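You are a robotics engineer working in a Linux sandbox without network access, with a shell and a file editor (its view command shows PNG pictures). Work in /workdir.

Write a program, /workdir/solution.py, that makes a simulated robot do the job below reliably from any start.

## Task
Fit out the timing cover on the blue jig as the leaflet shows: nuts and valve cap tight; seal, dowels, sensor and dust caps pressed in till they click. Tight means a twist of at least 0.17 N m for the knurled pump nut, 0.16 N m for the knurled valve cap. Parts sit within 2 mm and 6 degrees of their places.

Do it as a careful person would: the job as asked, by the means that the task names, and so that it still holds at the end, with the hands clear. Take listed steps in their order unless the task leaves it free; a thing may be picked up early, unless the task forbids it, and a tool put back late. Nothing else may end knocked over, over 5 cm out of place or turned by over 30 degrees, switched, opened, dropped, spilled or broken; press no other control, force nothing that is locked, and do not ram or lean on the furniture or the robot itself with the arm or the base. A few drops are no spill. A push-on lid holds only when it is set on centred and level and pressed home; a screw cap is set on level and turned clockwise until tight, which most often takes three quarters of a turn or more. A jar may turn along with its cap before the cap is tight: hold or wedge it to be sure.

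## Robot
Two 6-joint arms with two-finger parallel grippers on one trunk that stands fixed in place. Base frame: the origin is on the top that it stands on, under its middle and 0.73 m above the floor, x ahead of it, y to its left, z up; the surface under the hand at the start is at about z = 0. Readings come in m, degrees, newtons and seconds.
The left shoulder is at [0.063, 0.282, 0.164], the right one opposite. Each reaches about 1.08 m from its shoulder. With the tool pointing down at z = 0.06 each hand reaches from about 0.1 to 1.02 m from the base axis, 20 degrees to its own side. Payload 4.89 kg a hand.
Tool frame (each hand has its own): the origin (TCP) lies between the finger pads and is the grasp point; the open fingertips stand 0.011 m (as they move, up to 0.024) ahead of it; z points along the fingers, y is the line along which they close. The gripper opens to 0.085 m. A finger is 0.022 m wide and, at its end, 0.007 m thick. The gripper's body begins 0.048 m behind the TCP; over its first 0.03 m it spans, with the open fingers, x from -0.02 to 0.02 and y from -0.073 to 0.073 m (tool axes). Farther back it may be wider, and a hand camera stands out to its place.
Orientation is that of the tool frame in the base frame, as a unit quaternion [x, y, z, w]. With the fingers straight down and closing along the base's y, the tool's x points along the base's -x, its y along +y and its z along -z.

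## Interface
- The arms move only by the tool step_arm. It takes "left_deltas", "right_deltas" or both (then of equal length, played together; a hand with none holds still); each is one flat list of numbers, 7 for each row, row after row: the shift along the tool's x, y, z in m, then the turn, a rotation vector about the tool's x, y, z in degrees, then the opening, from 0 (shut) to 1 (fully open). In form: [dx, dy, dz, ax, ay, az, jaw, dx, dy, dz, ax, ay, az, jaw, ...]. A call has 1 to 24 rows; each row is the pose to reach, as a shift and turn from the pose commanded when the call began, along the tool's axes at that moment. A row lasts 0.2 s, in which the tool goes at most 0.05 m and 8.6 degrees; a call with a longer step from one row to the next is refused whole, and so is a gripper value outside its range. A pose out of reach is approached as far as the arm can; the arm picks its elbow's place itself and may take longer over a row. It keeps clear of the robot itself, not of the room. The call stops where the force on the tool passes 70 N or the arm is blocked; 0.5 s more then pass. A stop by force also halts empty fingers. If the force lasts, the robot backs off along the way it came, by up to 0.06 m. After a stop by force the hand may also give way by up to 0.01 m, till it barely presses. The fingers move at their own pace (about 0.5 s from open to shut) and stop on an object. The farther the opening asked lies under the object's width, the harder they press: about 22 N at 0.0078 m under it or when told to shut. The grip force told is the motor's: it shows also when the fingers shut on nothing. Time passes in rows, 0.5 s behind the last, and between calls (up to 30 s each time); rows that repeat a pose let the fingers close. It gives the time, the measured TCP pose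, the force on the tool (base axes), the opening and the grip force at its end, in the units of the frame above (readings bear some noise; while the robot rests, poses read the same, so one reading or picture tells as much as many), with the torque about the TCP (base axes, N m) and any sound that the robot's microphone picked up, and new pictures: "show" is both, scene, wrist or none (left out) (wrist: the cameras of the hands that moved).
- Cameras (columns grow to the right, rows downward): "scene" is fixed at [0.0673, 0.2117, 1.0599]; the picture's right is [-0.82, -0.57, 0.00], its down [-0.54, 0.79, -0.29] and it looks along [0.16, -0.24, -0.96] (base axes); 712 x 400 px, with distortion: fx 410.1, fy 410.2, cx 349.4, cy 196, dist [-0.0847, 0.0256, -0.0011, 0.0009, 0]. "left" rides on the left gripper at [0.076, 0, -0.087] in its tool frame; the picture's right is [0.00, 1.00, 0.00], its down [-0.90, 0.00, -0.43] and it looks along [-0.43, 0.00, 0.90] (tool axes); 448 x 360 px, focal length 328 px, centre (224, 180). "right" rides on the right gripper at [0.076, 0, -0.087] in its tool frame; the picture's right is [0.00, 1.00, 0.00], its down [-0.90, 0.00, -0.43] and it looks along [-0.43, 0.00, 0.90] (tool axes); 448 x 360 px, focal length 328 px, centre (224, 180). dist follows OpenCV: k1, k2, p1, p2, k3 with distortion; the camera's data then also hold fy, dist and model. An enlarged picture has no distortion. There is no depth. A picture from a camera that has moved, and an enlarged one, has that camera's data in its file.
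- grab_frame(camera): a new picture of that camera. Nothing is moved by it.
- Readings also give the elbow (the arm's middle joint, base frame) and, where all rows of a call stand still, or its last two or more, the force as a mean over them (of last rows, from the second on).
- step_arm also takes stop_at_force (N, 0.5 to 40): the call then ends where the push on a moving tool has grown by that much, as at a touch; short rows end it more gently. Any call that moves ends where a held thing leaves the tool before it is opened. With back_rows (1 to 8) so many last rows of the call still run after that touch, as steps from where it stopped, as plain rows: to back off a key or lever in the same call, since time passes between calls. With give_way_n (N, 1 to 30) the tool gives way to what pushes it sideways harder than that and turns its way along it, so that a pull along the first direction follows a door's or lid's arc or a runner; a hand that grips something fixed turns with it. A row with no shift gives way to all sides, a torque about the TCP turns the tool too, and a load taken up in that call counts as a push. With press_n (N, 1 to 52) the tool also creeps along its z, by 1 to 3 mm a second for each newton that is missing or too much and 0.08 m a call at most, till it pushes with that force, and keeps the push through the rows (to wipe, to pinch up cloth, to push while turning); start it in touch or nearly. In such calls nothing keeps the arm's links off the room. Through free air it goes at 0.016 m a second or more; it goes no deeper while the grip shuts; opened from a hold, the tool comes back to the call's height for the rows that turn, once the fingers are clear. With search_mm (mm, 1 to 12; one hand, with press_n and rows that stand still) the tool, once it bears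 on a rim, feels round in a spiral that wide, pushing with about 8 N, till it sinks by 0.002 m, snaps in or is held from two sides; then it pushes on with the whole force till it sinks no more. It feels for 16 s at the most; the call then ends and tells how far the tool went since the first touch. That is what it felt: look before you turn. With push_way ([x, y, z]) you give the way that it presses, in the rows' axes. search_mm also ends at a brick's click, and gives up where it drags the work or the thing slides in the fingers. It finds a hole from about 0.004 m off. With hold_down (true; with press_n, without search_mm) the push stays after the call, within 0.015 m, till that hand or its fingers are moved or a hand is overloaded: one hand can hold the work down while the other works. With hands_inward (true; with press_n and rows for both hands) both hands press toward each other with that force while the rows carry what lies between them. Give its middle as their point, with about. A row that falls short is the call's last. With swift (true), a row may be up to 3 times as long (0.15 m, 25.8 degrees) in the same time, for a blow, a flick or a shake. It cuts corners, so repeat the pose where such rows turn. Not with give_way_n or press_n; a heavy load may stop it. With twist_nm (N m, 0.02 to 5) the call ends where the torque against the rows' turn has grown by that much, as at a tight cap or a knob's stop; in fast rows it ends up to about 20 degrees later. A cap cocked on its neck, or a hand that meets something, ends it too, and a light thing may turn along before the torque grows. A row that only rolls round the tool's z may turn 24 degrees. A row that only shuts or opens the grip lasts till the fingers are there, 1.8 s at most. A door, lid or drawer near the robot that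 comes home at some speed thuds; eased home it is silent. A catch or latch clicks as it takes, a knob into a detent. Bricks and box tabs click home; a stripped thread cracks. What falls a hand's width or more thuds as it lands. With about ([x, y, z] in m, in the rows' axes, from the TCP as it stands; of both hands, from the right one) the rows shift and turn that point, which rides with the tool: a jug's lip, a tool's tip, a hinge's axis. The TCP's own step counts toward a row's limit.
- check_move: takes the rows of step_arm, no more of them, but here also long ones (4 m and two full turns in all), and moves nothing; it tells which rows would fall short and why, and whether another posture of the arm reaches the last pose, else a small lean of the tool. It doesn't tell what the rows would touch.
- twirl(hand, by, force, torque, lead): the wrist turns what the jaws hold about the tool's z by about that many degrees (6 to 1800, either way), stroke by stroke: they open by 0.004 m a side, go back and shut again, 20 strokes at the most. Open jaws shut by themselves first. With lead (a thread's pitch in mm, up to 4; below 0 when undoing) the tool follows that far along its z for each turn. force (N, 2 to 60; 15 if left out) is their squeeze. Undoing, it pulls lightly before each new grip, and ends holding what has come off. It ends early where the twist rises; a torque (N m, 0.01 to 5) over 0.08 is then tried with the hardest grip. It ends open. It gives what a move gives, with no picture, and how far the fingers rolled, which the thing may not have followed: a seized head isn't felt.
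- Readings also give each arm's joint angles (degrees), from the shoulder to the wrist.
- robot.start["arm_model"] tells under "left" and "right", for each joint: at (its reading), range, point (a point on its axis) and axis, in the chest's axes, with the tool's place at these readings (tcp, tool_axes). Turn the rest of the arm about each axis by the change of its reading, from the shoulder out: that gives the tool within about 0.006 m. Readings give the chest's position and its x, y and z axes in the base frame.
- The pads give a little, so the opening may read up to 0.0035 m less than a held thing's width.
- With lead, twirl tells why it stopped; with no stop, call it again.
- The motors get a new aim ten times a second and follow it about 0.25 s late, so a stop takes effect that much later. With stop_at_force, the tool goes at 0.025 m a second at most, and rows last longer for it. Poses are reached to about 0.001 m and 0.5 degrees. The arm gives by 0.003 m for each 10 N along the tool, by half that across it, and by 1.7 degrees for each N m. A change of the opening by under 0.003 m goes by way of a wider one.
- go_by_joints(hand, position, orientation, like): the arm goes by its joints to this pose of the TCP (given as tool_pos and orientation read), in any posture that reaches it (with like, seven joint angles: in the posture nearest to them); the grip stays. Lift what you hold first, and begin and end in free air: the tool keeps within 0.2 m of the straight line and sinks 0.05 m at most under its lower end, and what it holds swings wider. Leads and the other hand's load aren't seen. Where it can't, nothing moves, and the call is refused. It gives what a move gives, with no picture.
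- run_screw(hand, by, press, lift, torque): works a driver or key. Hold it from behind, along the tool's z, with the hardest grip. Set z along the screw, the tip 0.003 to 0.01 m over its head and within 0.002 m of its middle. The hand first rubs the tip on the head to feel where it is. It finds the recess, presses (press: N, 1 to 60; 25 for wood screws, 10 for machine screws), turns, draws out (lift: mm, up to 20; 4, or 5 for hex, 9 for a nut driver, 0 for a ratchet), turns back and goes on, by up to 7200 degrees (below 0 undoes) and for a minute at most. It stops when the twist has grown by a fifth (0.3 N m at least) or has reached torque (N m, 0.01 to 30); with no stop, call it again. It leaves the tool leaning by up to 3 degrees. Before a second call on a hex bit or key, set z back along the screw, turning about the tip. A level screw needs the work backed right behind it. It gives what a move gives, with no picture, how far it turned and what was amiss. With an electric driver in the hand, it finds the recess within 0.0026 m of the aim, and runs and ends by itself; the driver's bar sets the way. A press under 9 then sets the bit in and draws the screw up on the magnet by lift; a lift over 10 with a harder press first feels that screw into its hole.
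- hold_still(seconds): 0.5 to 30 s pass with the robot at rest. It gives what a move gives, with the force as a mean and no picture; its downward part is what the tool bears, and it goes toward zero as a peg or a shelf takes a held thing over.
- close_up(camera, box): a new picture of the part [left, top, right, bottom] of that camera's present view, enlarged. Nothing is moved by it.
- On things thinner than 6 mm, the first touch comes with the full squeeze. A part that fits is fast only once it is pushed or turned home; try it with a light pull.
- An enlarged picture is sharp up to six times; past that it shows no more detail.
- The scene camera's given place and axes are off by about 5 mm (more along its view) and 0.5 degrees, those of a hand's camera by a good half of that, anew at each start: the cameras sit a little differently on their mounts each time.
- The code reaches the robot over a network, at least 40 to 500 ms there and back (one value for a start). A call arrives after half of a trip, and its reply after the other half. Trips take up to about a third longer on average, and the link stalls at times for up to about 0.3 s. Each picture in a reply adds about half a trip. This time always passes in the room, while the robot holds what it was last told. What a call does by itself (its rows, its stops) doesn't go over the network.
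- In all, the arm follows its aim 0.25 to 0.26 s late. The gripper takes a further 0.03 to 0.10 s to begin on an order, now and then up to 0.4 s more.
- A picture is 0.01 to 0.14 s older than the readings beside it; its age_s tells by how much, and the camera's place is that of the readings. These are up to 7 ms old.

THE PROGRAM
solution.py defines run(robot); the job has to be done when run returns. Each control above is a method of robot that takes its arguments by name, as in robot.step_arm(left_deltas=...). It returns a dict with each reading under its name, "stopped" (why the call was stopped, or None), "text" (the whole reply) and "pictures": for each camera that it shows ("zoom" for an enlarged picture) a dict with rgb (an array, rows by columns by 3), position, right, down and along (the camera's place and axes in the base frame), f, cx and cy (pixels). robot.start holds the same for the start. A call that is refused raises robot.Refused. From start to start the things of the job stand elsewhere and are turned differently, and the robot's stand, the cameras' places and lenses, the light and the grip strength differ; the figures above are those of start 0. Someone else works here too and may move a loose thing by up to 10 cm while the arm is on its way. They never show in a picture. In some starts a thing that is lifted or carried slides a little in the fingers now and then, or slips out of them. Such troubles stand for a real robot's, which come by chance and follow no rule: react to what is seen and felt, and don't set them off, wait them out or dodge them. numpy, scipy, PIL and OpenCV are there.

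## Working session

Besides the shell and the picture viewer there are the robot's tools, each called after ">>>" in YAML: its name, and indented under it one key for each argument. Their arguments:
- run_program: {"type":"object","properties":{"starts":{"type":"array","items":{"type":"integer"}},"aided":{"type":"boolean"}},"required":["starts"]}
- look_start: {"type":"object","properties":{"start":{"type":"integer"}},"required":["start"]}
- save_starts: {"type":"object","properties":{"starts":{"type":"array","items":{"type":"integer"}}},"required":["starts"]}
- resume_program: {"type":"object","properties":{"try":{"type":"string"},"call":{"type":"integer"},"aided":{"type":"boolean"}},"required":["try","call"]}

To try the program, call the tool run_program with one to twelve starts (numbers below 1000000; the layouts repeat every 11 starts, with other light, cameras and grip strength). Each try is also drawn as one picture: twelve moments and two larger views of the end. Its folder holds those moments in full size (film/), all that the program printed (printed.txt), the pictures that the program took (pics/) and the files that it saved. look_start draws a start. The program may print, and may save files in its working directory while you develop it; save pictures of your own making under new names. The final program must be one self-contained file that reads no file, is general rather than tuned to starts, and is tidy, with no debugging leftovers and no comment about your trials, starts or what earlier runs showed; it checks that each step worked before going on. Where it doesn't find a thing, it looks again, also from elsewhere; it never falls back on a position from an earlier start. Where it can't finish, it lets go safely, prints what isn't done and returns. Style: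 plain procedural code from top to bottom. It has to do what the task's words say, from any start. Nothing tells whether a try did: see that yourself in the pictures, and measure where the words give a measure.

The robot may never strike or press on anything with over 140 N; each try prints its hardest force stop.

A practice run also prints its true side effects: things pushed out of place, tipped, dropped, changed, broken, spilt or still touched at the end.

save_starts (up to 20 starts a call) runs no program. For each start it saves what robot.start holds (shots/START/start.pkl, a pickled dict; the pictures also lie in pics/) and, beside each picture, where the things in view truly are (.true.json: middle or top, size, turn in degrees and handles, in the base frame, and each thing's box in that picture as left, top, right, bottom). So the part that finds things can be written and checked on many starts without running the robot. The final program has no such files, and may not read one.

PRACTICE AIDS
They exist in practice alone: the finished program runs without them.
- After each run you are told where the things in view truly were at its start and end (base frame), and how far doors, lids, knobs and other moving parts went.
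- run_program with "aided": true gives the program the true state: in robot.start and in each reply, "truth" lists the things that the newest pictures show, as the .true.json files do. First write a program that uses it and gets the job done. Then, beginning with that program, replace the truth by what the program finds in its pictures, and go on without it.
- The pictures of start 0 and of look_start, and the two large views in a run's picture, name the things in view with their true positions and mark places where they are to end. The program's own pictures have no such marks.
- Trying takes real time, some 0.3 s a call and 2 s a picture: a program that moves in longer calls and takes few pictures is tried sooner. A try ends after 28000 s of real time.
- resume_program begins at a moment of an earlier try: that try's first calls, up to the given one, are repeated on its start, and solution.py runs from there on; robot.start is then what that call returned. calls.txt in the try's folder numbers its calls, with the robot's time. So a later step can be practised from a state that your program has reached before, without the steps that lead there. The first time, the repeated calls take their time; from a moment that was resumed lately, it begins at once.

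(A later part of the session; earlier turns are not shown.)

>>> run_program:
  starts: [44,45,46,47,48,49,50,51,53,54,58,63]
  aided: true

```text
start 44: the program ran to its end; ended at 1474 s after 699 calls; force stops 0; side effects: none; picture: runs/014_start44/film.png
truly, at the start (base frame, m): pump liner middle [0.235, -0.294, 0.021], turned 52.0 degrees; pump rotor middle [0.179, -0.532, 0.022], turned 105.0 degrees; pump flange middle [0.144, -0.171, 0.016], turned 105.0 degrees; chain guide middle [0.434, 0.16, 0.022], turned -77.0 degrees; crank seal middle [0.401, 0.274, 0.03], turned 96.0 degrees; crank sensor middle [0.206, 0.338, 0.022], turned -134.0 degrees; knurled valve cap middle [0.313, -0.398, 0.028], turned -18.0 degrees; dust cap middle [0.082, 0.113, 0.011], turned -138.0 degrees; dust cap middle [0.143, 0.126, 0.011], turned 112.0 degrees; knurled pump nut middle [0.495, -0.401, 0.013], turned 103.0 degrees; knurled pump nut middle [0.452, -0.256, 0.025], turned 64.0 degrees; nylon finger pad middle [0.398, -0.76, 0.026], turned 90.0 degrees; nylon finger pad middle [0.398, -0.69, 0.026], turned 90.0 degrees; parts board middle [0.338, 0.2, 0.008], turned -90.0 degrees; leaflet middle [0.587, -0.98, 0.133], turned -90.0 degrees; parts board middle [0.338, -0.725, 0.008], turned -90.0 degrees
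truly, at the end (base frame, m): pump flange middle [0.357, -0.229, 0.052], turned -90.0 degrees; chain guide middle [0.349, -0.029, 0.05], turned -90.0 degrees; crank seal middle [0.349, -0.093, 0.046], turned 50.0 degrees; crank sensor middle [0.457, -0.071, 0.063], turned 126.0 degrees; knurled valve cap middle [0.219, -0.123, 0.054], turned 131.0 degrees; dust cap middle [0.401, -0.169, 0.053], turned -126.0 degrees; dust cap middle [0.247, -0.175, 0.053], turned 98.0 degrees; knurled pump nut middle [0.396, -0.238, 0.061], turned 104.0 degrees; knurled pump nut middle [0.319, -0.201, 0.061], turned 58.0 degrees; red air coupling middle [0.253, -0.77, 0.022], turned 90.0 degrees; part sensor middle [0.253, -0.725, 0.019], turned 90.0 degrees; blue air coupling middle [0.253, -0.68, 0.022], turned 90.0 degrees; centring ring middle [0.323, -0.685, 0.021], turned 90.0 degrees; nylon finger pad middle [0.398, -0.76, 0.026], turned 90.0 degrees; parts board middle [0.338, -0.725, 0.008], turned -90.0 degrees; nylon finger pad middle [0.398, -0.69, 0.026], turned 90.0 degrees
The timing cover is fitted out.

start 45: the program ran to its end; ended at 1630 s after 763 calls; force stops 0; side effects: none; picture: runs/014_start45/film.png
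truly, at the start (base frame, m): pump liner middle [0.466, 0.287, 0.018], turned 171.0 degrees; pump rotor middle [0.335, 0.118, 0.037], turned -24.0 degrees; pump flange middle [0.357, 0.246, 0.024], turned -23.0 degrees; chain guide middle [0.195, 0.613, 0.019], turned -31.0 degrees; valve piston middle [0.176, 0.164, 0.021], turned 120.0 degrees; valve spring middle [0.229, 0.087, 0.014], turned 142.0 degrees; crank seal middle [0.441, 0.877, 0.03], turned 154.0 degrees; crank sensor middle [0.346, 0.967, 0.022], turned 13.0 degrees; knurled valve cap middle [0.516, 0.136, 0.013], turned -157.0 degrees; blued dowel middle [0.066, 0.675, 0.013], turned 27.0 degrees; blued dowel middle [0.081, 0.619, 0.013], turned -45.0 degrees; dust cap middle [0.564, 0.816, 0.011], turned 82.0 degrees; dust cap middle [0.109, 0.83, 0.011], turned 175.0 degrees; knurled pump nut middle [0.146, 0.243, 0.013], turned 14.0 degrees; knurled pump nut middle [0.408, 0.052, 0.013], turned 102.0 degrees; nylon finger pad middle [0.398, -0.09, 0.026], turned 90.0 degrees
truly, at the end (base frame, m): pump flange middle [0.358, 0.371, 0.052], turned -89.0 degrees; chain guide middle [0.349, 0.571, 0.05], turned -90.0 degrees; dust cap middle [0.401, 0.431, 0.053], turned 57.0 degrees; dust cap middle [0.247, 0.425, 0.053], turned 175.0 degrees; knurled pump nut middle [0.396, 0.362, 0.061], turned -135.0 degrees; parts board middle [0.338, 0.8, 0.008], turned -90.0 degrees; parts board middle [0.338, -0.635, 0.008], turned -90.0 degrees
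The timing cover is fitted out.

start 46: the program ran to its end; ended at 1788 s after 735 calls; force stops 0; side effects: none; picture: runs/014_start46/film.png
truly, at the start (base frame, m): pump liner middle [0.483, -0.34, 0.022], turned -23.0 degrees; pump rotor middle [0.222, -0.238, 0.034], turned 103.0 degrees; pump flange middle [0.442, -0.56, 0.009], turned -5.0 degrees; chain guide middle [0.281, 0.335, 0.007], turned -139.0 degrees; valve piston middle [0.22, 0.009, 0.033], turned 45.0 degrees; valve spring middle [0.142, -0.152, 0.014], turned -16.0 degrees; crank seal middle [0.431, 0.086, 0.029], turned -124.0 degrees; knurled valve cap middle [0.172, -0.472, 0.013], turned -164.0 degrees; blued dowel middle [0.448, 0.34, 0.013], turned -88.0 degrees; blued dowel middle [0.513, 0.25, 0.013], turned -77.0 degrees; dust cap middle [0.106, 0.078, 0.011], turned 47.0 degrees; dust cap middle [0.124, -0.035, 0.011], turned -99.0 degrees; knurled pump nut middle [0.312, -0.433, 0.028], turned 178.0 degrees; knurled pump nut middle [0.368, -0.418, 0.028], turned -68.0 degrees; leaflet middle [0.637, -0.11, 0.133], turned -90.0 degrees; parts board middle [0.367, -0.429, 0.008], turned -89.0 degrees
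truly, at the end (base frame, m): pump rotor middle [0.349, -0.236, 0.047], turned 109.0 degrees; pump flange middle [0.357, -0.23, 0.052], turned -89.0 degrees; chain guide middle [0.349, -0.03, 0.05], turned -90.0 degrees; valve piston middle [0.219, -0.123, 0.039], turned 40.0 degrees; valve spring middle [0.22, -0.122, 0.044], turned -16.0 degrees; crank seal middle [0.349, -0.093, 0.046], turned -147.0 degrees; crank sensor middle [0.457, -0.071, 0.063], turned 43.0 degrees; knurled valve cap middle [0.219, -0.123, 0.054], turned -60.0 degrees; blued dowel middle [0.351, 0.019, 0.053], turned -135.0 degrees; blued dowel middle [0.448, -0.129, 0.053], turned -118.0 degrees; dust cap middle [0.247, -0.175, 0.053], turned 64.0 degrees; dust cap middle [0.401, -0.169, 0.053], turned -143.0 degrees; knurled pump nut middle [0.319, -0.201, 0.061], turned -88.0 degrees; knurled pump nut middle [0.396, -0.238, 0.061], turned -27.0 degrees; red air coupling middle [0.253, -0.77, 0.022], turned 90.0 degrees; part sensor middle [0.253, -0.725, 0.019], turned 90.0 degrees
The timing cover is fitted out.

start 47: the program ran to its end; ended at 3422 s after 1569 calls; force stops 0; side effects: none; picture: runs/014_start47/film.png
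truly, at the start (base frame, m): pump liner middle [0.382, -0.465, 0.024], turned 77.0 degrees; pump rotor middle [0.466, -0.257, 0.034], turned -5.0 degrees; pump flange middle [0.28, -0.345, 0.024], turned -63.0 degrees; chain guide middle [0.24, 0.067, 0.021], turned 8.0 degrees; valve piston middle [0.149, -0.473, 0.021], turned -127.0 degrees; valve spring middle [0.154, -0.513, 0.014], turned -126.0 degrees; crank seal middle [0.534, 0.178, 0.015], turned 131.0 degrees; knurled valve cap middle [0.555, -0.455, 0.017], turned -105.0 degrees; blued dowel middle [0.137, 0.119, 0.013], turned -22.0 degrees; dust cap middle [0.298, 0.304, 0.011], turned -17.0 degrees; knurled pump nut middle [0.412, -0.32, 0.012], turned -180.0 degrees; knurled pump nut middle [0.399, -0.531, 0.013], turned -178.0 degrees; parts board middle [0.352, 0.191, 0.008], turned -89.0 degrees; nylon finger pad middle [0.398, -0.69, 0.026], turned 90.0 degrees; centring ring middle [0.323, -0.685, 0.021], turned 90.0 degrees; nylon finger pad middle [0.398, -0.76, 0.026], turned 90.0 degrees
truly, at the end (base frame, m): valve piston middle [0.304, -0.539, 0.008], turned 127.0 degrees; crank sensor middle [0.457, -0.071, 0.063], turned 11.0 degrees; blued dowel middle [0.448, -0.129, 0.053], turned 47.0 degrees; dust cap middle [0.247, -0.175, 0.053], turned 143.0 degrees; dust cap middle [0.401, -0.169, 0.053], turned -70.0 degrees; knurled pump nut middle [0.396, -0.238, 0.061], turned 171.0 degrees; red air coupling middle [0.253, -0.77, 0.022], turned 90.0 degrees; part sensor middle [0.253, -0.725, 0.019], turned 90.0 degrees; blue air coupling middle [0.253, -0.68, 0.022], turned 90.0 degrees; centring ring middle [0.323, -0.685, 0.021], turned 90.0 degrees; nylon finger pad middle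 [0.398, -0.76, 0.026], turned 90.0 degrees; parts board middle [0.338, -0.725, 0.008], turned -90.0 degrees; nylon finger pad middle [0.398, -0.69, 0.026], turned 90.0 degrees; gripper body middle [0.228, -0.98, 0.032], turned -90.0 degrees
FAILED valve piston
FAILED valve spring
The timing cover is fitted out.

start 48: the program ran to its end; ended at 2236 s after 901 calls; force stops 0; side effects: none; picture: runs/014_start48/film.png
truly, at the start (base frame, m): pump liner middle [0.347, -0.412, 0.024], turned 9.0 degrees; pump rotor middle [0.496, -0.538, 0.022], turned -141.0 degrees; pump flange middle [0.238, -0.292, 0.021], turned 101.0 degrees; chain guide middle [0.334, 0.153, 0.022], turned 128.0 degrees; valve piston middle [0.528, -0.436, 0.021], turned 180.0 degrees; crank seal middle [0.43, 0.322, 0.015], turned -112.0 degrees; knurled valve cap middle [0.338, -0.566, 0.013], turned -19.0 degrees; blued dowel middle [0.296, 0.322, 0.013], turned -51.0 degrees; blued dowel middle [0.319, 0.373, 0.013], turned -11.0 degrees; dust cap middle [0.474, 0.103, 0.01], turned -36.0 degrees; leaflet middle [0.637, -0.11, 0.133], turned -90.0 degrees; parts board middle [0.338, 0.2, 0.008], turned -90.0 degrees
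truly, at the end (base frame, m): pump flange middle [0.357, -0.229, 0.052], turned -90.0 degrees; valve spring middle [0.219, -0.124, 0.044], turned 54.0 degrees; crank sensor middle [0.457, -0.071, 0.063], turned 108.0 degrees; knurled valve cap middle [0.219, -0.123, 0.054], turned 158.0 degrees; blued dowel middle [0.448, -0.129, 0.053], turned -93.0 degrees; dust cap middle [0.247, -0.175, 0.053], turned 158.0 degrees; red air coupling middle [0.253, -0.77, 0.022], turned 90.0 degrees; part sensor middle [0.253, -0.725, 0.019], turned 90.0 degrees; blue air coupling middle [0.253, -0.68, 0.022], turned 90.0 degrees; centring ring middle [0.323, -0.685, 0.021], turned 90.0 degrees; nylon finger pad middle [0.398, -0.76, 0.026], turned 90.0 degrees; parts board middle [0.338, -0.725, 0.008], turned -90.0 degrees; nylon finger pad middle [0.398, -0.69, 0.026], turned 90.0 degrees; gripper body middle [0.228, -0.98, 0.032], turned -90.0 degrees
The timing cover is fitted out.

start 49: the program ran to its end; ended at 2254 s after 1205 calls; force stops 0; side effects: none; picture: runs/014_start49/film.png
truly, at the start (base frame, m): pump liner middle [0.47, -0.29, 0.021], turned 96.0 degrees; pump rotor middle [0.331, -0.53, 0.028], turned 180.0 degrees; pump flange middle [0.184, -0.515, 0.02], turned -174.0 degrees; chain guide middle [0.186, 0.009, 0.019], turned -104.0 degrees; valve piston middle [0.371, -0.413, 0.036], turned 83.0 degrees; valve spring middle [0.298, -0.466, 0.029], turned -26.0 degrees; crank seal middle [0.388, 0.33, 0.015], turned 4.0 degrees; crank sensor middle [0.161, -0.071, 0.022], turned 46.0 degrees; knurled valve cap middle [0.487, -0.174, 0.025], turned -174.0 degrees; blued dowel middle [0.556, 0.14, 0.013], turned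 -163.0 degrees; blued dowel middle [0.154, 0.078, 0.013], turned -153.0 degrees; dust cap middle [0.298, 0.313, 0.011], turned -111.0 degrees; dust cap middle [0.043, 0.087, 0.011], turned -166.0 degrees; knurled pump nut middle [0.266, -0.548, 0.013], turned -59.0 degrees; knurled pump nut middle [0.497, -0.505, 0.013], turned 43.0 degrees; nylon finger pad middle [0.398, -0.69, 0.026], turned 90.0 degrees
truly, at the end (base frame, m): pump flange middle [0.357, -0.23, 0.052], turned -90.0 degrees; chain guide middle [0.349, -0.03, 0.05], turned -90.0 degrees; crank seal middle [0.349, -0.093, 0.046], turned -52.0 degrees; crank sensor middle [0.457, -0.071, 0.063], turned 24.0 degrees; knurled valve cap middle [0.219, -0.123, 0.054], turned -146.0 degrees; blued dowel middle [0.448, -0.129, 0.053], turned 166.0 degrees; blued dowel middle [0.351, 0.019, 0.053], turned -138.0 degrees; dust cap middle [0.247, -0.175, 0.053], turned 174.0 degrees; dust cap middle [0.401, -0.169, 0.053], turned -134.0 degrees; knurled pump nut middle [0.319, -0.201, 0.061], turned 55.0 degrees; red air coupling middle [0.253, -0.77, 0.022], turned 90.0 degrees; part sensor middle [0.253, -0.725, 0.019], turned 90.0 degrees; blue air coupling middle [0.253, -0.68, 0.022], turned 90.0 degrees; centring ring middle [0.323, -0.685, 0.021], turned 90.0 degrees; nylon finger pad middle [0.398, -0.76, 0.026], turned 90.0 degrees; parts board middle [0.338, -0.725, 0.008], turned -90.0 degrees
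FAILED valve piston
FAILED valve spring
The timing cover is fitted out.

start 50: the program ran to its end; ended at 1529 s after 725 calls; force stops 0; side effects: none; picture: runs/014_start50/film.png
truly, at the start (base frame, m): pump liner middle [0.198, -0.251, 0.02], turned -142.0 degrees; pump rotor middle [0.315, -0.31, 0.037], turned 126.0 degrees; pump flange middle [0.435, -0.244, 0.024], turned -4.0 degrees; chain guide middle [0.272, 0.441, 0.007], turned -38.0 degrees; valve piston middle [0.331, -0.22, 0.021], turned -143.0 degrees; valve spring middle [0.155, -0.171, 0.014], turned 95.0 degrees; crank seal middle [0.25, 0.161, 0.027], turned -163.0 degrees; crank sensor middle [0.055, 0.293, 0.022], turned 155.0 degrees; knurled valve cap middle [0.229, -0.144, 0.025], turned 91.0 degrees; blued dowel middle [0.529, 0.272, 0.013], turned 7.0 degrees; blued dowel middle [0.519, 0.236, 0.013], turned -87.0 degrees; dust cap middle [0.055, 0.102, 0.011], turned 49.0 degrees; dust cap middle [0.521, 0.337, 0.011], turned -149.0 degrees; knurled pump nut middle [0.313, -0.419, 0.013], turned -37.0 degrees; knurled pump nut middle [0.386, -0.442, 0.013], turned -63.0 degrees; parts board middle [0.338, 0.3, 0.008], turned -90.0 degrees
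truly, at the end (base frame, m): pump flange middle [0.358, -0.129, 0.052], turned -90.0 degrees; chain guide middle [0.349, 0.071, 0.05], turned -90.0 degrees; crank seal middle [0.349, 0.007, 0.046], turned -171.0 degrees; crank sensor middle [0.457, 0.029, 0.063], turned 94.0 degrees; knurled valve cap middle [0.219, -0.023, 0.054], turned 118.0 degrees; blued dowel middle [0.448, -0.029, 0.053], turned -112.0 degrees; dust cap middle [0.401, -0.069, 0.053], turned 76.0 degrees; dust cap middle [0.247, -0.075, 0.053], turned 147.0 degrees; knurled pump nut middle [0.396, -0.138, 0.061], turned 7.0 degrees; red air coupling middle [0.253, -0.67, 0.022], turned 90.0 degrees; gripper body middle [0.228, -0.88, 0.032], turned -90.0 degrees; nylon finger pad middle [0.398, -0.66, 0.026], turned 90.0 degrees; parts board middle [0.338, -0.625, 0.008], turned -90.0 degrees; nylon finger pad middle [0.398, -0.59, 0.026], turned 90.0 degrees; leaflet middle [0.587, -0.88, 0.133], turned -90.0 degrees
The timing cover is fitted out.

start 51: the program ran to its end; ended at 1918 s after 828 calls; force stops 0; side effects: none; picture: runs/014_start51/film.png
truly, at the start (base frame, m): pump liner middle [0.494, -0.131, 0.021], turned -179.0 degrees; pump rotor middle [0.462, -0.22, 0.034], turned -123.0 degrees; pump flange middle [0.313, -0.332, 0.024], turned 89.0 degrees; chain guide middle [0.476, 0.121, 0.021], turned 162.0 degrees; valve piston middle [0.36, -0.052, 0.033], turned 41.0 degrees; valve spring middle [0.496, -0.403, 0.014], turned 57.0 degrees; crank seal middle [0.281, 0.384, 0.015], turned 102.0 degrees; crank sensor middle [0.167, 0.251, 0.022], turned -47.0 degrees; knurled valve cap middle [0.177, -0.264, 0.018], turned -15.0 degrees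; blued dowel middle [0.36, 0.345, 0.013], turned 10.0 degrees; dust cap middle [0.16, 0.048, 0.011], turned -59.0 degrees; dust cap middle [0.127, -0.081, 0.011], turned -34.0 degrees; knurled pump nut middle [0.41, -0.398, 0.028], turned -62.0 degrees; leaflet middle [0.637, -0.06, 0.133], turned -90.0 degrees
truly, at the end (base frame, m): pump flange middle [0.357, -0.179, 0.052], turned -90.0 degrees; chain guide middle [0.349, 0.021, 0.05], turned -90.0 degrees; valve piston middle [0.219, -0.073, 0.039], turned 9.0 degrees; crank seal middle [0.349, -0.043, 0.046], turned 11.0 degrees; crank sensor middle [0.457, -0.021, 0.063], turned -104.0 degrees; knurled valve cap middle [0.219, -0.073, 0.054], turned 100.0 degrees; dust cap middle [0.247, -0.125, 0.053], turned -57.0 degrees; dust cap middle [0.401, -0.119, 0.053], turned -62.0 degrees; knurled pump nut middle [0.319, -0.151, 0.061], turned -49.0 degrees; knurled pump nut middle [0.396, -0.188, 0.061], turned -45.0 degrees; red air coupling middle [0.253, -0.72, 0.022], turned 90.0 degrees; part sensor middle [0.253, -0.675, 0.019], turned 90.0 degrees; blue air coupling middle [0.253, -0.63, 0.022], turned 90.0 degrees; nylon finger pad middle [0.398, -0.71, 0.026], turned 90.0 degrees; centring ring middle [0.323, -0.635, 0.021], turned 90.0 degrees; parts board middle [0.338, -0.675, 0.008], turned -90.0 degrees
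The timing cover is fitted out.

start 53: the program ran to its end; ended at 1555 s after 788 calls; force stops 0; side effects: none; picture: runs/014_start53/film.png
truly, at the start (base frame, m): pump liner middle [0.457, -0.047, 0.021], turned 23.0 degrees; pump rotor middle [0.236, -0.264, 0.022], turned -46.0 degrees; pump flange middle [0.413, -0.183, 0.024], turned 78.0 degrees; chain guide middle [0.464, 0.274, 0.02], turned 137.0 degrees; valve piston middle [0.227, 0.052, 0.038], turned 125.0 degrees; valve spring middle [0.288, -0.197, 0.029], turned 151.0 degrees; crank seal middle [0.443, 0.45, 0.03], turned 25.0 degrees; crank sensor middle [0.158, 0.261, 0.022], turned 45.0 degrees; knurled valve cap middle [0.141, -0.131, 0.013], turned 171.0 degrees; blued dowel middle [0.331, 0.502, 0.013], turned -58.0 degrees; blued dowel middle [0.107, 0.085, 0.013], turned 137.0 degrees; dust cap middle [0.093, 0.143, 0.011], turned -45.0 degrees; dust cap middle [0.134, -0.041, 0.011], turned 150.0 degrees; knurled pump nut middle [0.209, -0.007, 0.025], turned 102.0 degrees; knurled pump nut middle [0.438, -0.358, 0.013], turned 29.0 degrees; parts board middle [0.35, 0.394, 0.008], turned -92.0 degrees
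truly, at the end (base frame, m): chain guide middle [0.349, 0.17, 0.05], turned -90.0 degrees; crank seal middle [0.349, 0.107, 0.046], turned -32.0 degrees; crank sensor middle [0.457, 0.129, 0.063], turned 19.0 degrees; knurled valve cap middle [0.219, 0.077, 0.054], turned -125.0 degrees; blued dowel middle [0.351, 0.219, 0.053], turned -119.0 degrees; dust cap middle [0.247, 0.025, 0.053], turned -38.0 degrees; gripper body middle [0.228, -0.78, 0.032], turned -90.0 degrees; leaflet middle [0.587, -0.78, 0.133], turned -90.0 degrees; parts board middle [0.338, -0.525, 0.008], turned -90.0 degrees
The timing cover is fitted out.

start 54: the program ran to its end; ended at 1523 s after 723 calls; force stops 0; side effects: none; picture: runs/014_start54/film.png
truly, at the start (base frame, m): pump liner middle [0.516, -0.48, 0.009], turned -170.0 degrees; pump rotor middle [0.501, -0.381, 0.022], turned -91.0 degrees; pump flange middle [0.327, -0.36, 0.024], turned -15.0 degrees; chain guide middle [0.154, 0.101, 0.007], turned -80.0 degrees; valve piston middle [0.492, -0.157, 0.033], turned 124.0 degrees; crank seal middle [0.284, 0.309, 0.024], turned 154.0 degrees; crank sensor middle [0.059, 0.157, 0.022], turned 69.0 degrees; knurled valve cap middle [0.172, -0.177, 0.02], turned 19.0 degrees; blued dowel middle [0.517, 0.258, 0.013], turned 104.0 degrees; blued dowel middle [0.482, 0.333, 0.013], turned -131.0 degrees; dust cap middle [0.353, 0.103, 0.011], turned 172.0 degrees; dust cap middle [0.542, 0.143, 0.011], turned -117.0 degrees; knurled pump nut middle [0.154, -0.279, 0.013], turned -180.0 degrees; leaflet middle [0.637, -0.11, 0.133], turned -90.0 degrees; parts board middle [0.338, 0.2, 0.008], turned -90.0 degrees
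truly, at the end (base frame, m): pump rotor middle [0.349, -0.235, 0.047], turned -50.0 degrees; pump flange middle [0.357, -0.229, 0.052], turned -89.0 degrees; chain guide middle [0.349, -0.029, 0.05], turned -90.0 degrees; crank seal middle [0.349, -0.093, 0.046], turned 76.0 degrees; crank sensor middle [0.457, -0.071, 0.063], turned 94.0 degrees; knurled valve cap middle [0.219, -0.123, 0.054], turned 39.0 degrees; blued dowel middle [0.351, 0.019, 0.053], turned 75.0 degrees; blued dowel middle [0.448, -0.129, 0.053], turned -172.0 degrees; dust cap middle [0.401, -0.169, 0.053], turned 158.0 degrees; dust cap middle [0.247, -0.175, 0.053], turned -158.0 degrees; knurled pump nut middle [0.319, -0.201, 0.061], turned -175.0 degrees; knurled pump nut middle [0.396, -0.238, 0.061], turned -71.0 degrees; red air coupling middle [0.253, -0.77, 0.022], turned 90.0 degrees; part sensor middle [0.253, -0.725, 0.019], turned 90.0 degrees; blue air coupling middle [0.253, -0.68, 0.022], turned 90.0 degrees; centring ring middle [0.323, -0.685, 0.021], turned 90.0 degrees
The timing cover is fitted out.

start 58: the program ran to its end; ended at 1797 s after 773 calls; force stops 0; side effects: none; picture: runs/014_start58/film.png
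truly, at the start (base frame, m): pump liner middle [0.382, -0.465, 0.024], turned 77.0 degrees; pump rotor middle [0.466, -0.257, 0.034], turned -5.0 degrees; pump flange middle [0.28, -0.345, 0.024], turned -63.0 degrees; chain guide middle [0.24, 0.067, 0.021], turned 8.0 degrees; valve piston middle [0.149, -0.473, 0.021], turned -127.0 degrees; valve spring middle [0.154, -0.513, 0.014], turned -126.0 degrees; crank seal middle [0.534, 0.178, 0.015], turned 131.0 degrees; crank sensor middle [0.067, 0.169, 0.022], turned -11.0 degrees; knurled valve cap middle [0.555, -0.455, 0.017], turned -105.0 degrees; blued dowel middle [0.137, 0.119, 0.013], turned -22.0 degrees; blued dowel middle [0.35, 0.366, 0.013], turned 100.0 degrees; dust cap middle [0.298, 0.304, 0.011], turned -17.0 degrees; knurled pump nut middle [0.412, -0.32, 0.012], turned -180.0 degrees; knurled pump nut middle [0.399, -0.531, 0.013], turned -178.0 degrees; nylon finger pad middle [0.398, -0.69, 0.026], turned 90.0 degrees; centring ring middle [0.323, -0.685, 0.021], turned 90.0 degrees
truly, at the end (base frame, m): chain guide middle [0.349, -0.029, 0.05], turned -90.0 degrees; crank sensor middle [0.457, -0.071, 0.063], turned 7.0 degrees; knurled valve cap middle [0.219, -0.123, 0.054], turned -6.0 degrees; blued dowel middle [0.448, -0.129, 0.053], turned -18.0 degrees; dust cap middle [0.401, -0.169, 0.053], turned 153.0 degrees; dust cap middle [0.247, -0.175, 0.053], turned -83.0 degrees; knurled pump nut middle [0.396, -0.238, 0.061], turned -82.0 degrees; red air coupling middle [0.253, -0.77, 0.022], turned 90.0 degrees; part sensor middle [0.253, -0.725, 0.019], turned 90.0 degrees; blue air coupling middle [0.253, -0.68, 0.022], turned 90.0 degrees; centring ring middle [0.323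, -0.685, 0.021], turned 90.0 degrees; nylon finger pad middle [0.398, -0.76, 0.026], turned 90.0 degrees; parts board middle [0.338, -0.725, 0.008], turned -90.0 degrees; nylon finger pad middle [0.398, -0.69, 0.026], turned 90.0 degrees; gripper body middle [0.228, -0.98, 0.032], turned -90.0 degrees
The timing cover is fitted out.

start 63: the simulator could not run this start; take another
```

```bash
cd /workdir && cat dev/an.sh && dev/an.sh 014_start44 014_start45 014_start46 014_start48 014_start50 014_start51 014_start53 014_start54 014_start58; ls runs | grep 014
```

```text
#!/bin/sh
# an.sh RUN.. : anomalies only, one line per step
for r in "$@"; do echo "== $r"; python /workdir/dev/an.py $r; done
== 014_start44
survey spot15 | SEAL@116 . <the held thing left the tool>@143 | LINER@171 .*3 S | FLANGE@240 .*3 S | PISTON@416 <the held thing left the tool>@433 pick_upFAIL@435 i0.61T0 .
== 014_start45
survey spot15 | SEAL@101 .*2 <the held thing left the tool>@130 | GUIDE@132 .*3 | LINER@162 i0.72T18 .*3 S . S set_inFAIL@192 check_holdFAIL@194 installFAIL@194 put .*3 | NUT@286 i0.87T180 benchL-135c64 put i0.95T90 benchL-45c41 put .*2 | PISTON@470 .*3 | SPRING@507 planL-15c23 . top-1.0 | CAP@536 planL-15c27 .
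== 014_start46
survey spot15 | SEAL@120 <the held thing left the tool>@136 pick_upFAIL@138 . <the held thing left the tool>@168 | GUIDE@170 planL15c22 .*3 S | LINER@202 i0.67T32 . | FLANGE@260 .*3 S | PISTON@435 i0.60T0 . | CAP@497 benchR-30c33 put .*2 | SENSOR@633 planR-15c31 . S
== 014_start48
survey spot15 | SEAL@116 .*4 S <the held thing left the tool>@150 | GUIDE@152 .*3 S | LINER@184 .*3 S . S set_inFAIL@217 installFAIL@219 put .*3 S . S set_inFAIL@252 check_holdFAIL@254 installFAIL@254 put . | FLANGE@315 planR-15c22 .*3 S | NUT@347 planR-30c31 . | NUT@431 benchR-30c32 put . | PISTON@523 benchR0c17 put i0.55T0 . | CAP@605 i0.92T180 benchR-135c58 put i0.84T91 benchR-90c64 put i0.88T91 benchR-45c57 put .*2 | SENSOR@782 planL-15c26 . S | CAP@813 i0.87T68 planL-15c27 . S | CAP@844 benchR-30c40 put .
== 014_start50
survey spot15 | SEAL@119 .*4 S <the held thing left the tool>@155 | GUIDE@157 planL15c22 . | LINER@185 i0.63T27 . | NUT@353 <the held thing left the tool>@366 pick_upFAIL@368 inspNone spot1 i0.92T71 planR-30c38 . | SENSOR@627 planR-15c26 .
== 014_start51
survey spot15 | SEAL@111 benchR0c0 put .*2 <the held thing left the tool>@166 | GUIDE@168 .*3 S | FLANGE@256 .*3 S | NUT@363 <the held thing left the tool>@377 pick_upFAIL@380 inspNone spot1 i0.78T90 benchR90c70 <the held thing left the tool>@409 pick_upFAIL@411 i0.84T90 benchR90c70 put i0.85T90 benchR-45c47 put . | PISTON@522 .*3 S | CAP@589 i0.92T22 planL-15c31 chk put . top1.0 | DOWEL@695 . S . S
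== 014_start53
survey spot15 | SEAL@114 . <the held thing left the tool>@143 | FLANGE@230 .*3 S | PISTON@409 inspNone spot8 . | SENSOR@683 chk . S
== 014_start54
survey chk*3 spot15 | SEAL@117 i0.79T13 .*2 <the held thing left the tool>@146 | LINER@175 .*3 S | FLANGE@237 .*3 S | PISTON@427 i0.60T0 check_holdFAIL@448 installFAIL@448 put . | CAP@512 i0.83T31 .*3 S
== 014_start58
survey spot15 | SEAL@111 . <the held thing left the tool>@138 | ROTOR@197 <the held thing left the tool>@213 pick_upFAIL@215 . | FLANGE@241 .*2 top-1.1 | NUT@345 i0.81T89 benchR-45c48 put . | PISTON@437 benchR-30c37 chk*3 put . | SPRING@493 planR-30c34 . | CAP@521 i0.73T86 benchR-75c63 put i0.91T87 benchR-45c39 put . | DOWEL@614 . S . S
014_start44
014_start45
014_start46
014_start47
014_start48
014_start49
014_start50
014_start51
014_start53
014_start54
014_start58
014_start63
```

```bash
cd /workdir && dev/an.sh 014_start47 014_start49
```

```text
== 014_start47
survey spot15 | SEAL@116 <the held thing left the tool>@129 pick_upFAIL@131 . <the held thing left the tool>@158 | GUIDE@160 .*3 S | NUT@276 pick_upFAIL@286 inspNone i0.83T90 benchR-45c48 put <the held thing left the tool>@327 installFAIL@327 put spot1 i1.01T180 benchR135c64 put i0.88T90 benchR45c43 put . | NUT@460 spot1 spot2 i0.86T90 benchR-45c42 put thud@534 <the held thing left the tool>@534 installFAIL@534 put spot1 . | PISTON@618 chk benchR-30c37 pick_upFAIL@637 benchR-30c38 chk*5 pick_upFAIL@656 benchR-30c37 pick_upFAIL@674 benchR-45c42 pick_upFAIL@688 benchR45c42 put <the held thing left the tool>@729 pick_upFAIL@731 inspNone spot1 inspNone spot2 spot8 inspNone spot9 inspNone*2 fit_stepFAIL@958 | SPRING@958 planR-30c32 . top-3.2 installFAIL@990 inspNone spot7 NOPLAN spot1 spot3 inspNone spot6*2 fit_stepFAIL@1314 | CAP@1314 i0.75T86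 benchR-75c63 put i0.92T86 benchR-45c39 put .*2 | DOWEL@1408 . S . S
== 014_start49
survey spot14 | SEAL@115 . <the held thing left the tool>@142 | LINER@172 .*3 S | ROTOR@209 spot12 i0.60T27 <the held thing left the tool>@302 pick_upFAIL@304 . | FLANGE@330 i0.64T17 benchR-45c43 put . | NUT@387 check_holdFAIL@407 installFAIL@407 put . | PISTON@561 <the held thing left the tool>@579 installFAIL@579 put spot1 spot2 spot8 inspNone spot8 inspNone fit_stepFAIL@796 | SPRING@796 . top-4.6 installFAIL@825 inspNone spot6*2 fit_stepFAIL@991 | CAP@1138 planL-15c24 . S
```

```bash
cd /workdir && cat dev/show.py; awk -F'[][ ]' '$2>=618 && $2<=960' runs/014_start47/trace.txt | cut -c1-260 | head -90
```

```text
"""show.py RUN a b : readings of calls a..b"""
from lib import *
np.set_printoptions(precision=1,suppress=True,linewidth=200)
log=load(sys.argv[1]); job=blank_job()
for i in range(int(sys.argv[2]),min(int(sys.argv[3])+1,len(log))):
    n,k,r,_=log[i]; S.noted(job,r)
    h=k.get('hand') or k.get('camera') or ('left' if 'left_deltas' in k else 'right')
    if 't' not in r:
        if n!='check_move': print(i,n)
        continue
    extra=[l for l in r['text'].split('\n') if not l.startswith(('t:','left_','right_','chest'))]
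    T=job['felt'][h]
    print(i,'%.0f'%r['t'],{a:b for a,b in k.items() if 'deltas' not in a and a not in('hand','push_way','about','swift')} or '',T[:3,3]*1000,'F',np.array(r[h+'_contact_force']),'T',r[h+'_torque'],'w%.1f'%(1000*r[h+'_gripper_width']),'j6 %.0f'%r[h+'_joint angles'][6],' | '.join(extra).replace("the force on the tool changed by as much as was asked; the commanded pose now lies on the row's line, as far along as the tool got",'touch')[:400])
[618 1455s]    step_arm {'stop_at_force': 12} [319.0, -201.1, 116.4] F [0.4, 0.1, 0.4] Tz 0.0000 w 0.0002 
[618 1455s] feel_top right pump nut [{} ..30] -> 0.0002 (from 614, cpu 0.2)
[618 1455s] install <plan right pitch0 grip0.0 cost0.7 put0.5 drop0.0 stroke150> -> True (from 560, cpu 1.0)
[618 1455s] fit_step pump nut [-30, -108, 48.3000] -> True (from 461, cpu 28.7)
[618 1455s] >> fit_step valve piston [-130, -30, 18.3000]
[625 1464s]    check: right hand would fall short: row 17, 18, 19, 20, 21, 22, 23 (row 17: the arm would meet the robot's body; short by 0.005 m and 11.0 degrees; another posture of the arm re
[629 1472s] inspect <valve piston 0.66 [148.8, -473.2, 21.0] T0.0> -> <valve piston 0.71 [148.8, -473.2, 21.0] T0.0> (from 619, cpu 3.5)
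[629 1472s] plans_for <valve piston 0.71 [148.8, -473.2, 21.0] T0.0> [-130, -30, 18.3000] -> [<plan right pitch-30 grip12.0 cost37.9 put3.6 dropNone strokeNone> ..764] (from 630, cpu 43.2)
[632 1507s]    step_arm {'stop_at_force': 4} [177.4, -495.7, 89.5] F [0.9, 0.8, 0.0] Tz 0.0300 w 0.0230 
[634 1511s]    step_arm {'stop_at_force': 4} [161.6, -482.2, 54.3] F [-0.8, 1.2, -0.4] Tz 0.0500 w 0.0230 right hand out of reach, approached as far as the arm can: row 12 (row 12: the arm would meet the robot's body; short by 0.003 m and 0.0 degrees)
[637 1516s]    step_arm {'stop_at_force': 12} [181.6, -497.8, 97.8] F [-0.4, 0.4, 0.4] Tz 0.0200 w 0.0230 
[637 1516s] pick_up <valve piston 0.71 [148.8, -473.2, 21.0] T0.0> <plan right pitch-30 grip12.0 cost37.9 put3.6 dropNone strokeNone> -> False (from 633, cpu 0.1)
[646 1529s] inspect <valve piston 0.71 [148.8, -473.2, 21.0] T0.0> -> <valve piston 0.71 [148.8, -473.0, 21.0] T0.0> (from 638, cpu 2.7)
[646 1529s] plans_for <valve piston 0.71 [148.8, -473.0, 21.0] T0.0> [-130, -30, 18.3000] -> [<plan right pitch-30 grip12.0 cost38.2 put3.6 dropNone strokeNone> ..671] (from 647, cpu 36.0)
[647 1529s]    check: right hand would fall short: row 19 (row 19: the arm would meet the robot's body; short by 0.022 m and 0.0 degrees; no clear posture reaches the last pose from here; it d
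[648 1529s]    check: right hand would fall short: row 19 (row 19: the arm would meet the robot's body; short by 0.021 m and 0.0 degrees; no clear posture reaches the last pose from here; it d
[649 1529s]    check: right hand would fall short: row 20 (row 20: the arm would meet the robot's body; short by 0.02 m and 0.0 degrees; no clear posture reaches the last pose from here; it do
[650 1529s]    check: right hand would fall short: row 20 (row 20: the arm would meet the robot's body; short by 0.019 m and 0.0 degrees; no clear posture reaches the last pose from here; it d
[651 1529s]    check: right hand would fall short: row 21 (row 21: the arm would meet the robot's body; short by 0.018 m and 0.0 degrees; no clear posture reaches the last pose from here; it d
[655 1571s]    step_arm {'stop_at_force': 4} [189.7, -506.3, 78.7] F [0.2, 0.3, 1.1] Tz 0.0100 w 0.0220 
[656 1571s] pick_up <valve piston 0.71 [148.8, -473.0, 21.0] T0.0> <plan right pitch-45 grip16.7 cost41.0 put5.0 dropNone strokeNone> -> False (from 656, cpu 0.0)
[666 1587s] inspect <valve piston 0.71 [148.8, -473.0, 21.0] T0.0> -> <valve piston 0.71 [148.8, -473.1, 21.0] T0.0> (from 657, cpu 3.4)
[666 1587s] plans_for <valve piston 0.71 [148.8, -473.1, 21.0] T0.0> [-130, -30, 18.3000] -> [<plan right pitch-30 grip12.0 cost37.9 put3.6 dropNone strokeNone> ..645] (from 667, cpu 34.3)
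[669 1622s]    step_arm {'stop_at_force': 4} [181.4, -488.4, 89.2] F [0.6, -0.2, -0.7] Tz 0.0100 w 0.0229 
[671 1625s]    step_arm {'stop_at_force': 4} [165.7, -481.7, 60.4] F [-0.5, -0.2, 0.9] Tz -0.0200 w 0.0229 right hand out of reach, approached as far as the arm can: row 8 (row 8: the arm would meet the robot's body; short by 0.004 m and 0.0 degrees)
[674 1630s]    step_arm {'stop_at_force': 12} [186.7, -491.1, 99.1] F [0.1, -0.7, 0.0] Tz 0.0100 w 0.0229 
[674 1630s] pick_up <valve piston 0.71 [148.8, -473.1, 21.0] T0.0> <plan right pitch-30 grip12.0 cost37.9 put3.6 dropNone strokeNone> -> False (from 670, cpu 0.1)
[684 1645s] inspect <valve piston 0.71 [148.8, -473.1, 21.0] T0.0> -> <valve piston 0.71 [148.8, -472.9, 21.0] T0.0> (from 675, cpu 3.8)
[684 1645s] plans_for <valve piston 0.71 [148.8, -472.9, 21.0] T0.0> [-130, -30, 18.3000] -> [<plan right pitch-45 grip16.7 cost42.6 put5.0 dropNone strokeNone> ..704] (from 685, cpu 36.6)
[687 1681s]    step_arm {'stop_at_force': 4} [191.5, -502.7, 79.3] F [-0.5, -0.4, -0.7] Tz 0.0100 w 0.0222 
[688 1681s] pick_up <valve piston 0.71 [148.8, -472.9, 21.0] T0.0> <plan right pitch-45 grip16.7 cost42.6 put5.0 dropNone strokeNone> -> False (from 688, cpu 0.0)
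[698 1697s] inspect <valve piston 0.71 [148.8, -472.9, 21.0] T0.0> -> <valve piston 0.70 [148.8, -473.1, 21.0] T0.0> (from 689, cpu 3.6)
[698 1697s] plans_for <valve piston 0.70 [148.8, -473.1, 21.0] T0.0> [-130, -30, 18.3000] -> [<plan right pitch45 grip15.0 cost42.4 put5.0 dropNone strokeNone> ..681] (from 699, cpu 32.1)
[702 1736s]    step_arm {'stop_at_force': 4} [194.2, -496.4, 77.8] F [-0.5, -0.5, -0.5] Tz 0.0400 w 0.0130 
[704 1740s]    step_arm {'stop_at_force': 4} [167.2, -483.1, 45.6] F [0.0, 0.0, -0.9] Tz 0.0000 w 0.0130 
[707 1747s]    step_arm {'stop_at_force': 12} [214.0, -507.1, 118.5] F [-0.2, 0.4, -0.1] Tz -0.0200 w 0.0082 
[707 1747s] pick_up <valve piston 0.70 [148.8, -473.1, 21.0] T0.0> <plan right pitch45 grip15.0 cost42.4 put5.0 dropNone strokeNone> -> True (from 703, cpu 0.2)
[710 1754s]    step_arm {'stop_at_force': 4} [320.8, -583.2, 65.9] F [-1.0, 0.3, -0.2] Tz 0.0000 w 0.0082 
[711 1758s]    step_arm {'stop_at_force': 2} [320.3, -583.7, 45.8] F [-1.0, 0.8, 0.0] Tz -0.0200 w 0.0082 stopped in row 16 (right hand): touch
[713 1764s]    step_arm {'stop_at_force': 12} [337.1, -585.8, 97.2] F [0.9, 0.1, 0.3] Tz 0.0200 w 0.0225 
[713 1764s] put_down <plan right pitch45 grip15.0 cost42.4 put5.0 dropNone strokeNone> -> None (from 708, cpu 0.7)
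[722 1776s] inspect <valve piston 1.00 [300.3, -580.0, 21.2] T0.0> -> <valve piston 0.70 [299.5, -579.6, 21.0] T0.0> (from 714, cpu 4.5)
[722 1776s] plans_for <valve piston 0.70 [299.5, -579.6, 21.0] T0.0> [-130, -30, 18.3000] -> [<plan right pitch0 grip0.0 cost1.7 put1.4 drop0.004 stroke40> ..68] (from 723, cpu 0.7)
[725 1783s]    step_arm {'stop_at_force': 4} [299.8, -579.0, 98.7] F [-0.3, 0.4, -0.8] Tz -0.0500 w 0.0223 
[727 1787s]    step_arm {'stop_at_force': 4} [298.4, -579.5, 53.8] F [0.3, 0.1, 0.1] Tz -0.0100 w 0.0223 
[729 1799s]    step_arm {'stop_at_force': 12} [299.3, -578.8, 127.0] F [0.2, -0.3, -0.3] Tz 0.0000 w 0.0002 stopped in row 8 (right hand): the held thing left the tool; the commanded pose is now the measured one
[731 1803s]    step_arm {'stop_at_force': 12} [299.8, -579.3, 157.5] F [0.7, 0.3, -0.2] Tz 0.0000 w 0.0229 
[731 1803s] pick_up <valve piston 0.70 [299.5, -579.6, 21.0] T0.0> <plan right pitch0 grip0.0 cost1.7 put1.4 drop0.004 stroke40> -> False (from 726, cpu 0.2)
[737 1809s] inspect <valve piston 0.70 [299.5, -579.6, 21.0] T0.0> -> None (from 732, cpu 2.0)
[744 1819s] spot_parts -> [<valve piston 0.44 [308.9, -537.1, 13.5] T83.1>] (from 745, cpu 4.0)
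[753 1836s] inspect <valve piston 0.44 [308.9, -537.1, 13.5] T83.1> -> None (from 745, cpu 4.5)
[775 1865s] spot_parts -> [<valve spring 0.82 [154.2, -512.9, 14.0] T0.0>, <valve cap 0.81 [554.4, -454.9, 17.0] T93.7>] (from 776, cpu 32.2)
[856 2004s] spot_parts -> [<dust cap 0.99 [105.4, -184.2, 11.2] T0.0>, <dust cap 0.92 [297.6, 304.5, 11.2] T0.0>, <valve spring 0.79 [154.0, -513.2, 14.0] T0.0>, <crank sensor 0.77 [66.7, 169.5, 21.5] T0.0>, <dowel 0.72 [350.4, 365.8, 13.0] T0.0>, <dowel 0.68 
[867 2051s] inspect <valve piston 0.59 [218.7, -118.7, 33.0] T165.5> -> None (from 857, cpu 4.8)
[943 2149s] spot_parts -> [<dust cap 0.91 [105.3, -184.2, 11.2] T0.0>, <dust cap 0.89 [297.8, 304.4, 11.2] T0.0>, <dowel 0.87 [137.0, 119.0, 13.0] T0.0>, <valve spring 0.84 [154.0, -513.0, 14.0] T0.0>, <dowel 0.83 [350.3, 365.8, 13.0] T0.0>, <valve cap 0.82 [5
[949 2186s] inspect <valve piston 0.45 [546.1, 94.1, 41.8] T23.1> -> None (from 944, cpu 1.7)
[958 2199s] inspect <valve piston 0.42 [535.0, 37.2, 28.7] T88.4> -> None (from 950, cpu 2.8)
[958 2199s] fit_step valve piston [-130, -30, 18.3000] -> False (from 619, cpu 738.5)
[958 2199s] >> fit_step valve spring [-130, -30, 30.4000]
```

```bash
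cd /workdir && awk -F'[][ ]' '$2>=561 && $2<=797' runs/014_start49/trace.txt | cut -c1-460 | head -40; cat dev/recal.py; cat dev/pic.py
```

```text
[561 1166s]    step_arm {'stop_at_force': 12} [319.8, -201.5, 116.6] F [0.3, 0.3, 0.1] Tz 0.0100 w 0.0000 
[561 1166s] feel_top right pump nut [{} ..30] -> 0.0001 (from 557, cpu 0.2)
[561 1166s] install <plan right pitch0 grip0.0 cost1.3 put1.2 drop0.0 stroke150> -> True (from 499, cpu 1.1)
[561 1166s] fit_step pump nut [-30, -108, 48.3000] -> True (from 486, cpu 3.5)
[561 1166s] >> fit_step valve piston [-130, -30, 18.3000]
[570 1178s] inspect <valve piston 0.72 [371.4, -412.9, 36.0] T0.0> -> <valve piston 0.72 [371.2, -413.6, 36.0] T0.0> (from 562, cpu 5.1)
[570 1178s] plans_for <valve piston 0.72 [371.2, -413.6, 36.0] T0.0> [-130, -30, 18.3000] -> [<plan right pitch0 grip0.0 cost1.2 put0.9 drop0.004 stroke40> ..68] (from 571, cpu 1.3)
[573 1184s]    step_arm {'stop_at_force': 4} [371.2, -414.0, 114.8] F [-0.7, 0.1, -0.6] Tz -0.0200 w 0.0223 
[575 1188s]    step_arm {'stop_at_force': 4} [371.7, -413.6, 69.8] F [0.3, -0.1, 0.8] Tz 0.0200 w 0.0223 
[577 1198s]    step_arm {'stop_at_force': 12} [370.4, -412.3, 125.4] F [-0.4, -0.2, 0.3] Tz -0.0100 w 0.0079 
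[577 1198s] pick_up <valve piston 0.72 [371.2, -413.6, 36.0] T0.0> <plan right pitch0 grip0.0 cost1.2 put0.9 drop0.004 stroke40> -> True (from 574, cpu 0.1)
[579 1199s]    step_arm {} [371.1, -411.4, 125.8] F [0.2, 0.2, 0.9] Tz 0.0100 w 0.0000 stopped in row 2 (right hand): the held thing left the tool; the commanded pose is now the measured one
[579 1199s] install <plan right pitch0 grip0.0 cost1.2 put0.9 drop0.004 stroke40> -> False (from 578, cpu 0.2)
[581 1203s]    step_arm {'stop_at_force': 12} [369.8, -411.5, 155.5] F [0.3, -0.7, 0.3] Tz 0.0000 w 0.0228 
[581 1203s] put_down <plan right pitch0 grip0.0 cost1.2 put0.9 drop0.004 stroke40> -> None (from 580, cpu 0.1)
[591 1211s] spot_parts -> [<valve spring 0.89 [297.8, -465.9, 29.0] T0.0>] (from 592, cpu 15.8)
[622 1256s] spot_parts -> [<valve spring 0.89 [297.9, -465.8, 29.0] T0.0>, <valve cap 0.87 [487.1, -173.7, 24.5] T0.0>] (from 623, cpu 92.5)
[701 1367s] spot_parts -> [<dowel 1.03 [556.5, 140.0, 12.9] T0.0>, <valve spring 0.93 [298.2, -466.1, 29.0] T0.0>, <dust cap 0.91 [42.3, 86.5, 11.2] T0.0>, <dowel 0.87 [153.4, 77.6, 12.9] T0.0>, <dust cap 0.86 [298.1, 312.8, 11.2] T0.0>, <valve cap 0.84 [486.8, -173.7, 24.5] T0.0>, <crank sensor 0.70 [160.8, -70.9, 21.5] T0.0>, <valve piston 0.56 [217.2, -122.8, 36.4] T173.4>] (from 702, cpu 192.3)
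[711 1413s] inspect <valve piston 0.56 [217.2, -122.8, 36.4] T173.4> -> None (from 702, cpu 3.2)
[787 1494s] spot_parts -> [<dowel 1.11 [556.2, 140.2, 13.0] T0.0>, <dust cap 0.93 [42.3, 86.4, 11.2] T0.0>, <dust cap 0.90 [298.1, 312.6, 11.2] T0.0>, <valve spring 0.84 [297.9, -465.9, 29.0] T0.0>, <valve cap 0.83 [486.8, -173.7, 24.5] T0.0>, <dowel 0.76 [153.6, 77.6, 12.9] T0.0>, <crank sensor 0.69 [161.2, -70.9, 21.5] T0.0>, <valve piston 0.47 [535.2, 48.5, 18.4] T93.2>] (from 788, cpu 190.6)
[796 1534s] inspect <valve piston 0.47 [535.2, 48.5, 18.4] T93.2> -> None (from 788, cpu 5.1)
[796 1534s] fit_step valve piston [-130, -30, 18.3000] -> False (from 562, cpu 539.5)
[796 1534s] >> fit_step valve spring [-130, -30, 30.4000]
"""recal(run): views with a fresh calibration, cached"""
from lib import *
import os
def recal(run,fresh=False):
    job,V=oldviews(run); ev=events(run); f=f'/tmp/recal_{run}.pkl'
    if fresh or not os.path.exists(f):
        out={}
        for e in {e[4][2][0]['hand']:e for e in ev if e[0]=='fit_lens'}.values():
            h=e[4][2][0]['hand']; job['lens'][h]=e[4][0]
            out[h]=S.fit_lens(e[4][0],e[4][1],[S.calibrated(job,v) for v in V if v['hand']==h and v['call']<e[1]])
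        pickle.dump(out,open(f,'wb'))
    out=pickle.load(open(f,'rb')); job['cover']={}
    for h,(lens,cover,share) in out.items(): job['lens'][h]=lens; job['cover'][h]=job['station']=cover
    job['boards']=[e for e in ev if e[0]=='find_boards'][0][5]; job['ground']=S.ground_map(job['station'],job['boards']); job['hands']=list(out)
    return job,[S.calibrated(job,v) for v in V],ev
if __name__=='__main__':
    np.set_printoptions(precision=2,suppress=True)
    for run in sys.argv[1:]:
        job,V,ev=recal(run,True); print(run,[(c[:2,3]*1000,np.degrees(S.rotation_of(c))[2:]) for c in job['cover'].values()])
"""pic.py RUN:a-b ... : pictures taken in those calls -> pics/a.png"""
from lib import *
from e2 import grid
ims=[]; logs={}
for spec in sys.argv[1:]:
    run,rng=spec.split(':'); a,b=map(int,(rng.split('-')*2)[:2]); run=run.replace('_','_start') if 'start' not in run else run
    if run not in logs: logs={run:load(run)}
    for i in range(a,b+1):
        for p in (logs[run][i][2].get('pictures') or {}).values():
            im=cv2.resize(np.uint8(p['rgb']),(300,241),interpolation=cv2.INTER_AREA); cv2.putText(im,f'{run[9:]}:{i}',(3,14),0,.45,(255,255,0),1); ims.append(im)
grid(ims,min(5,len(ims)),'a')
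```

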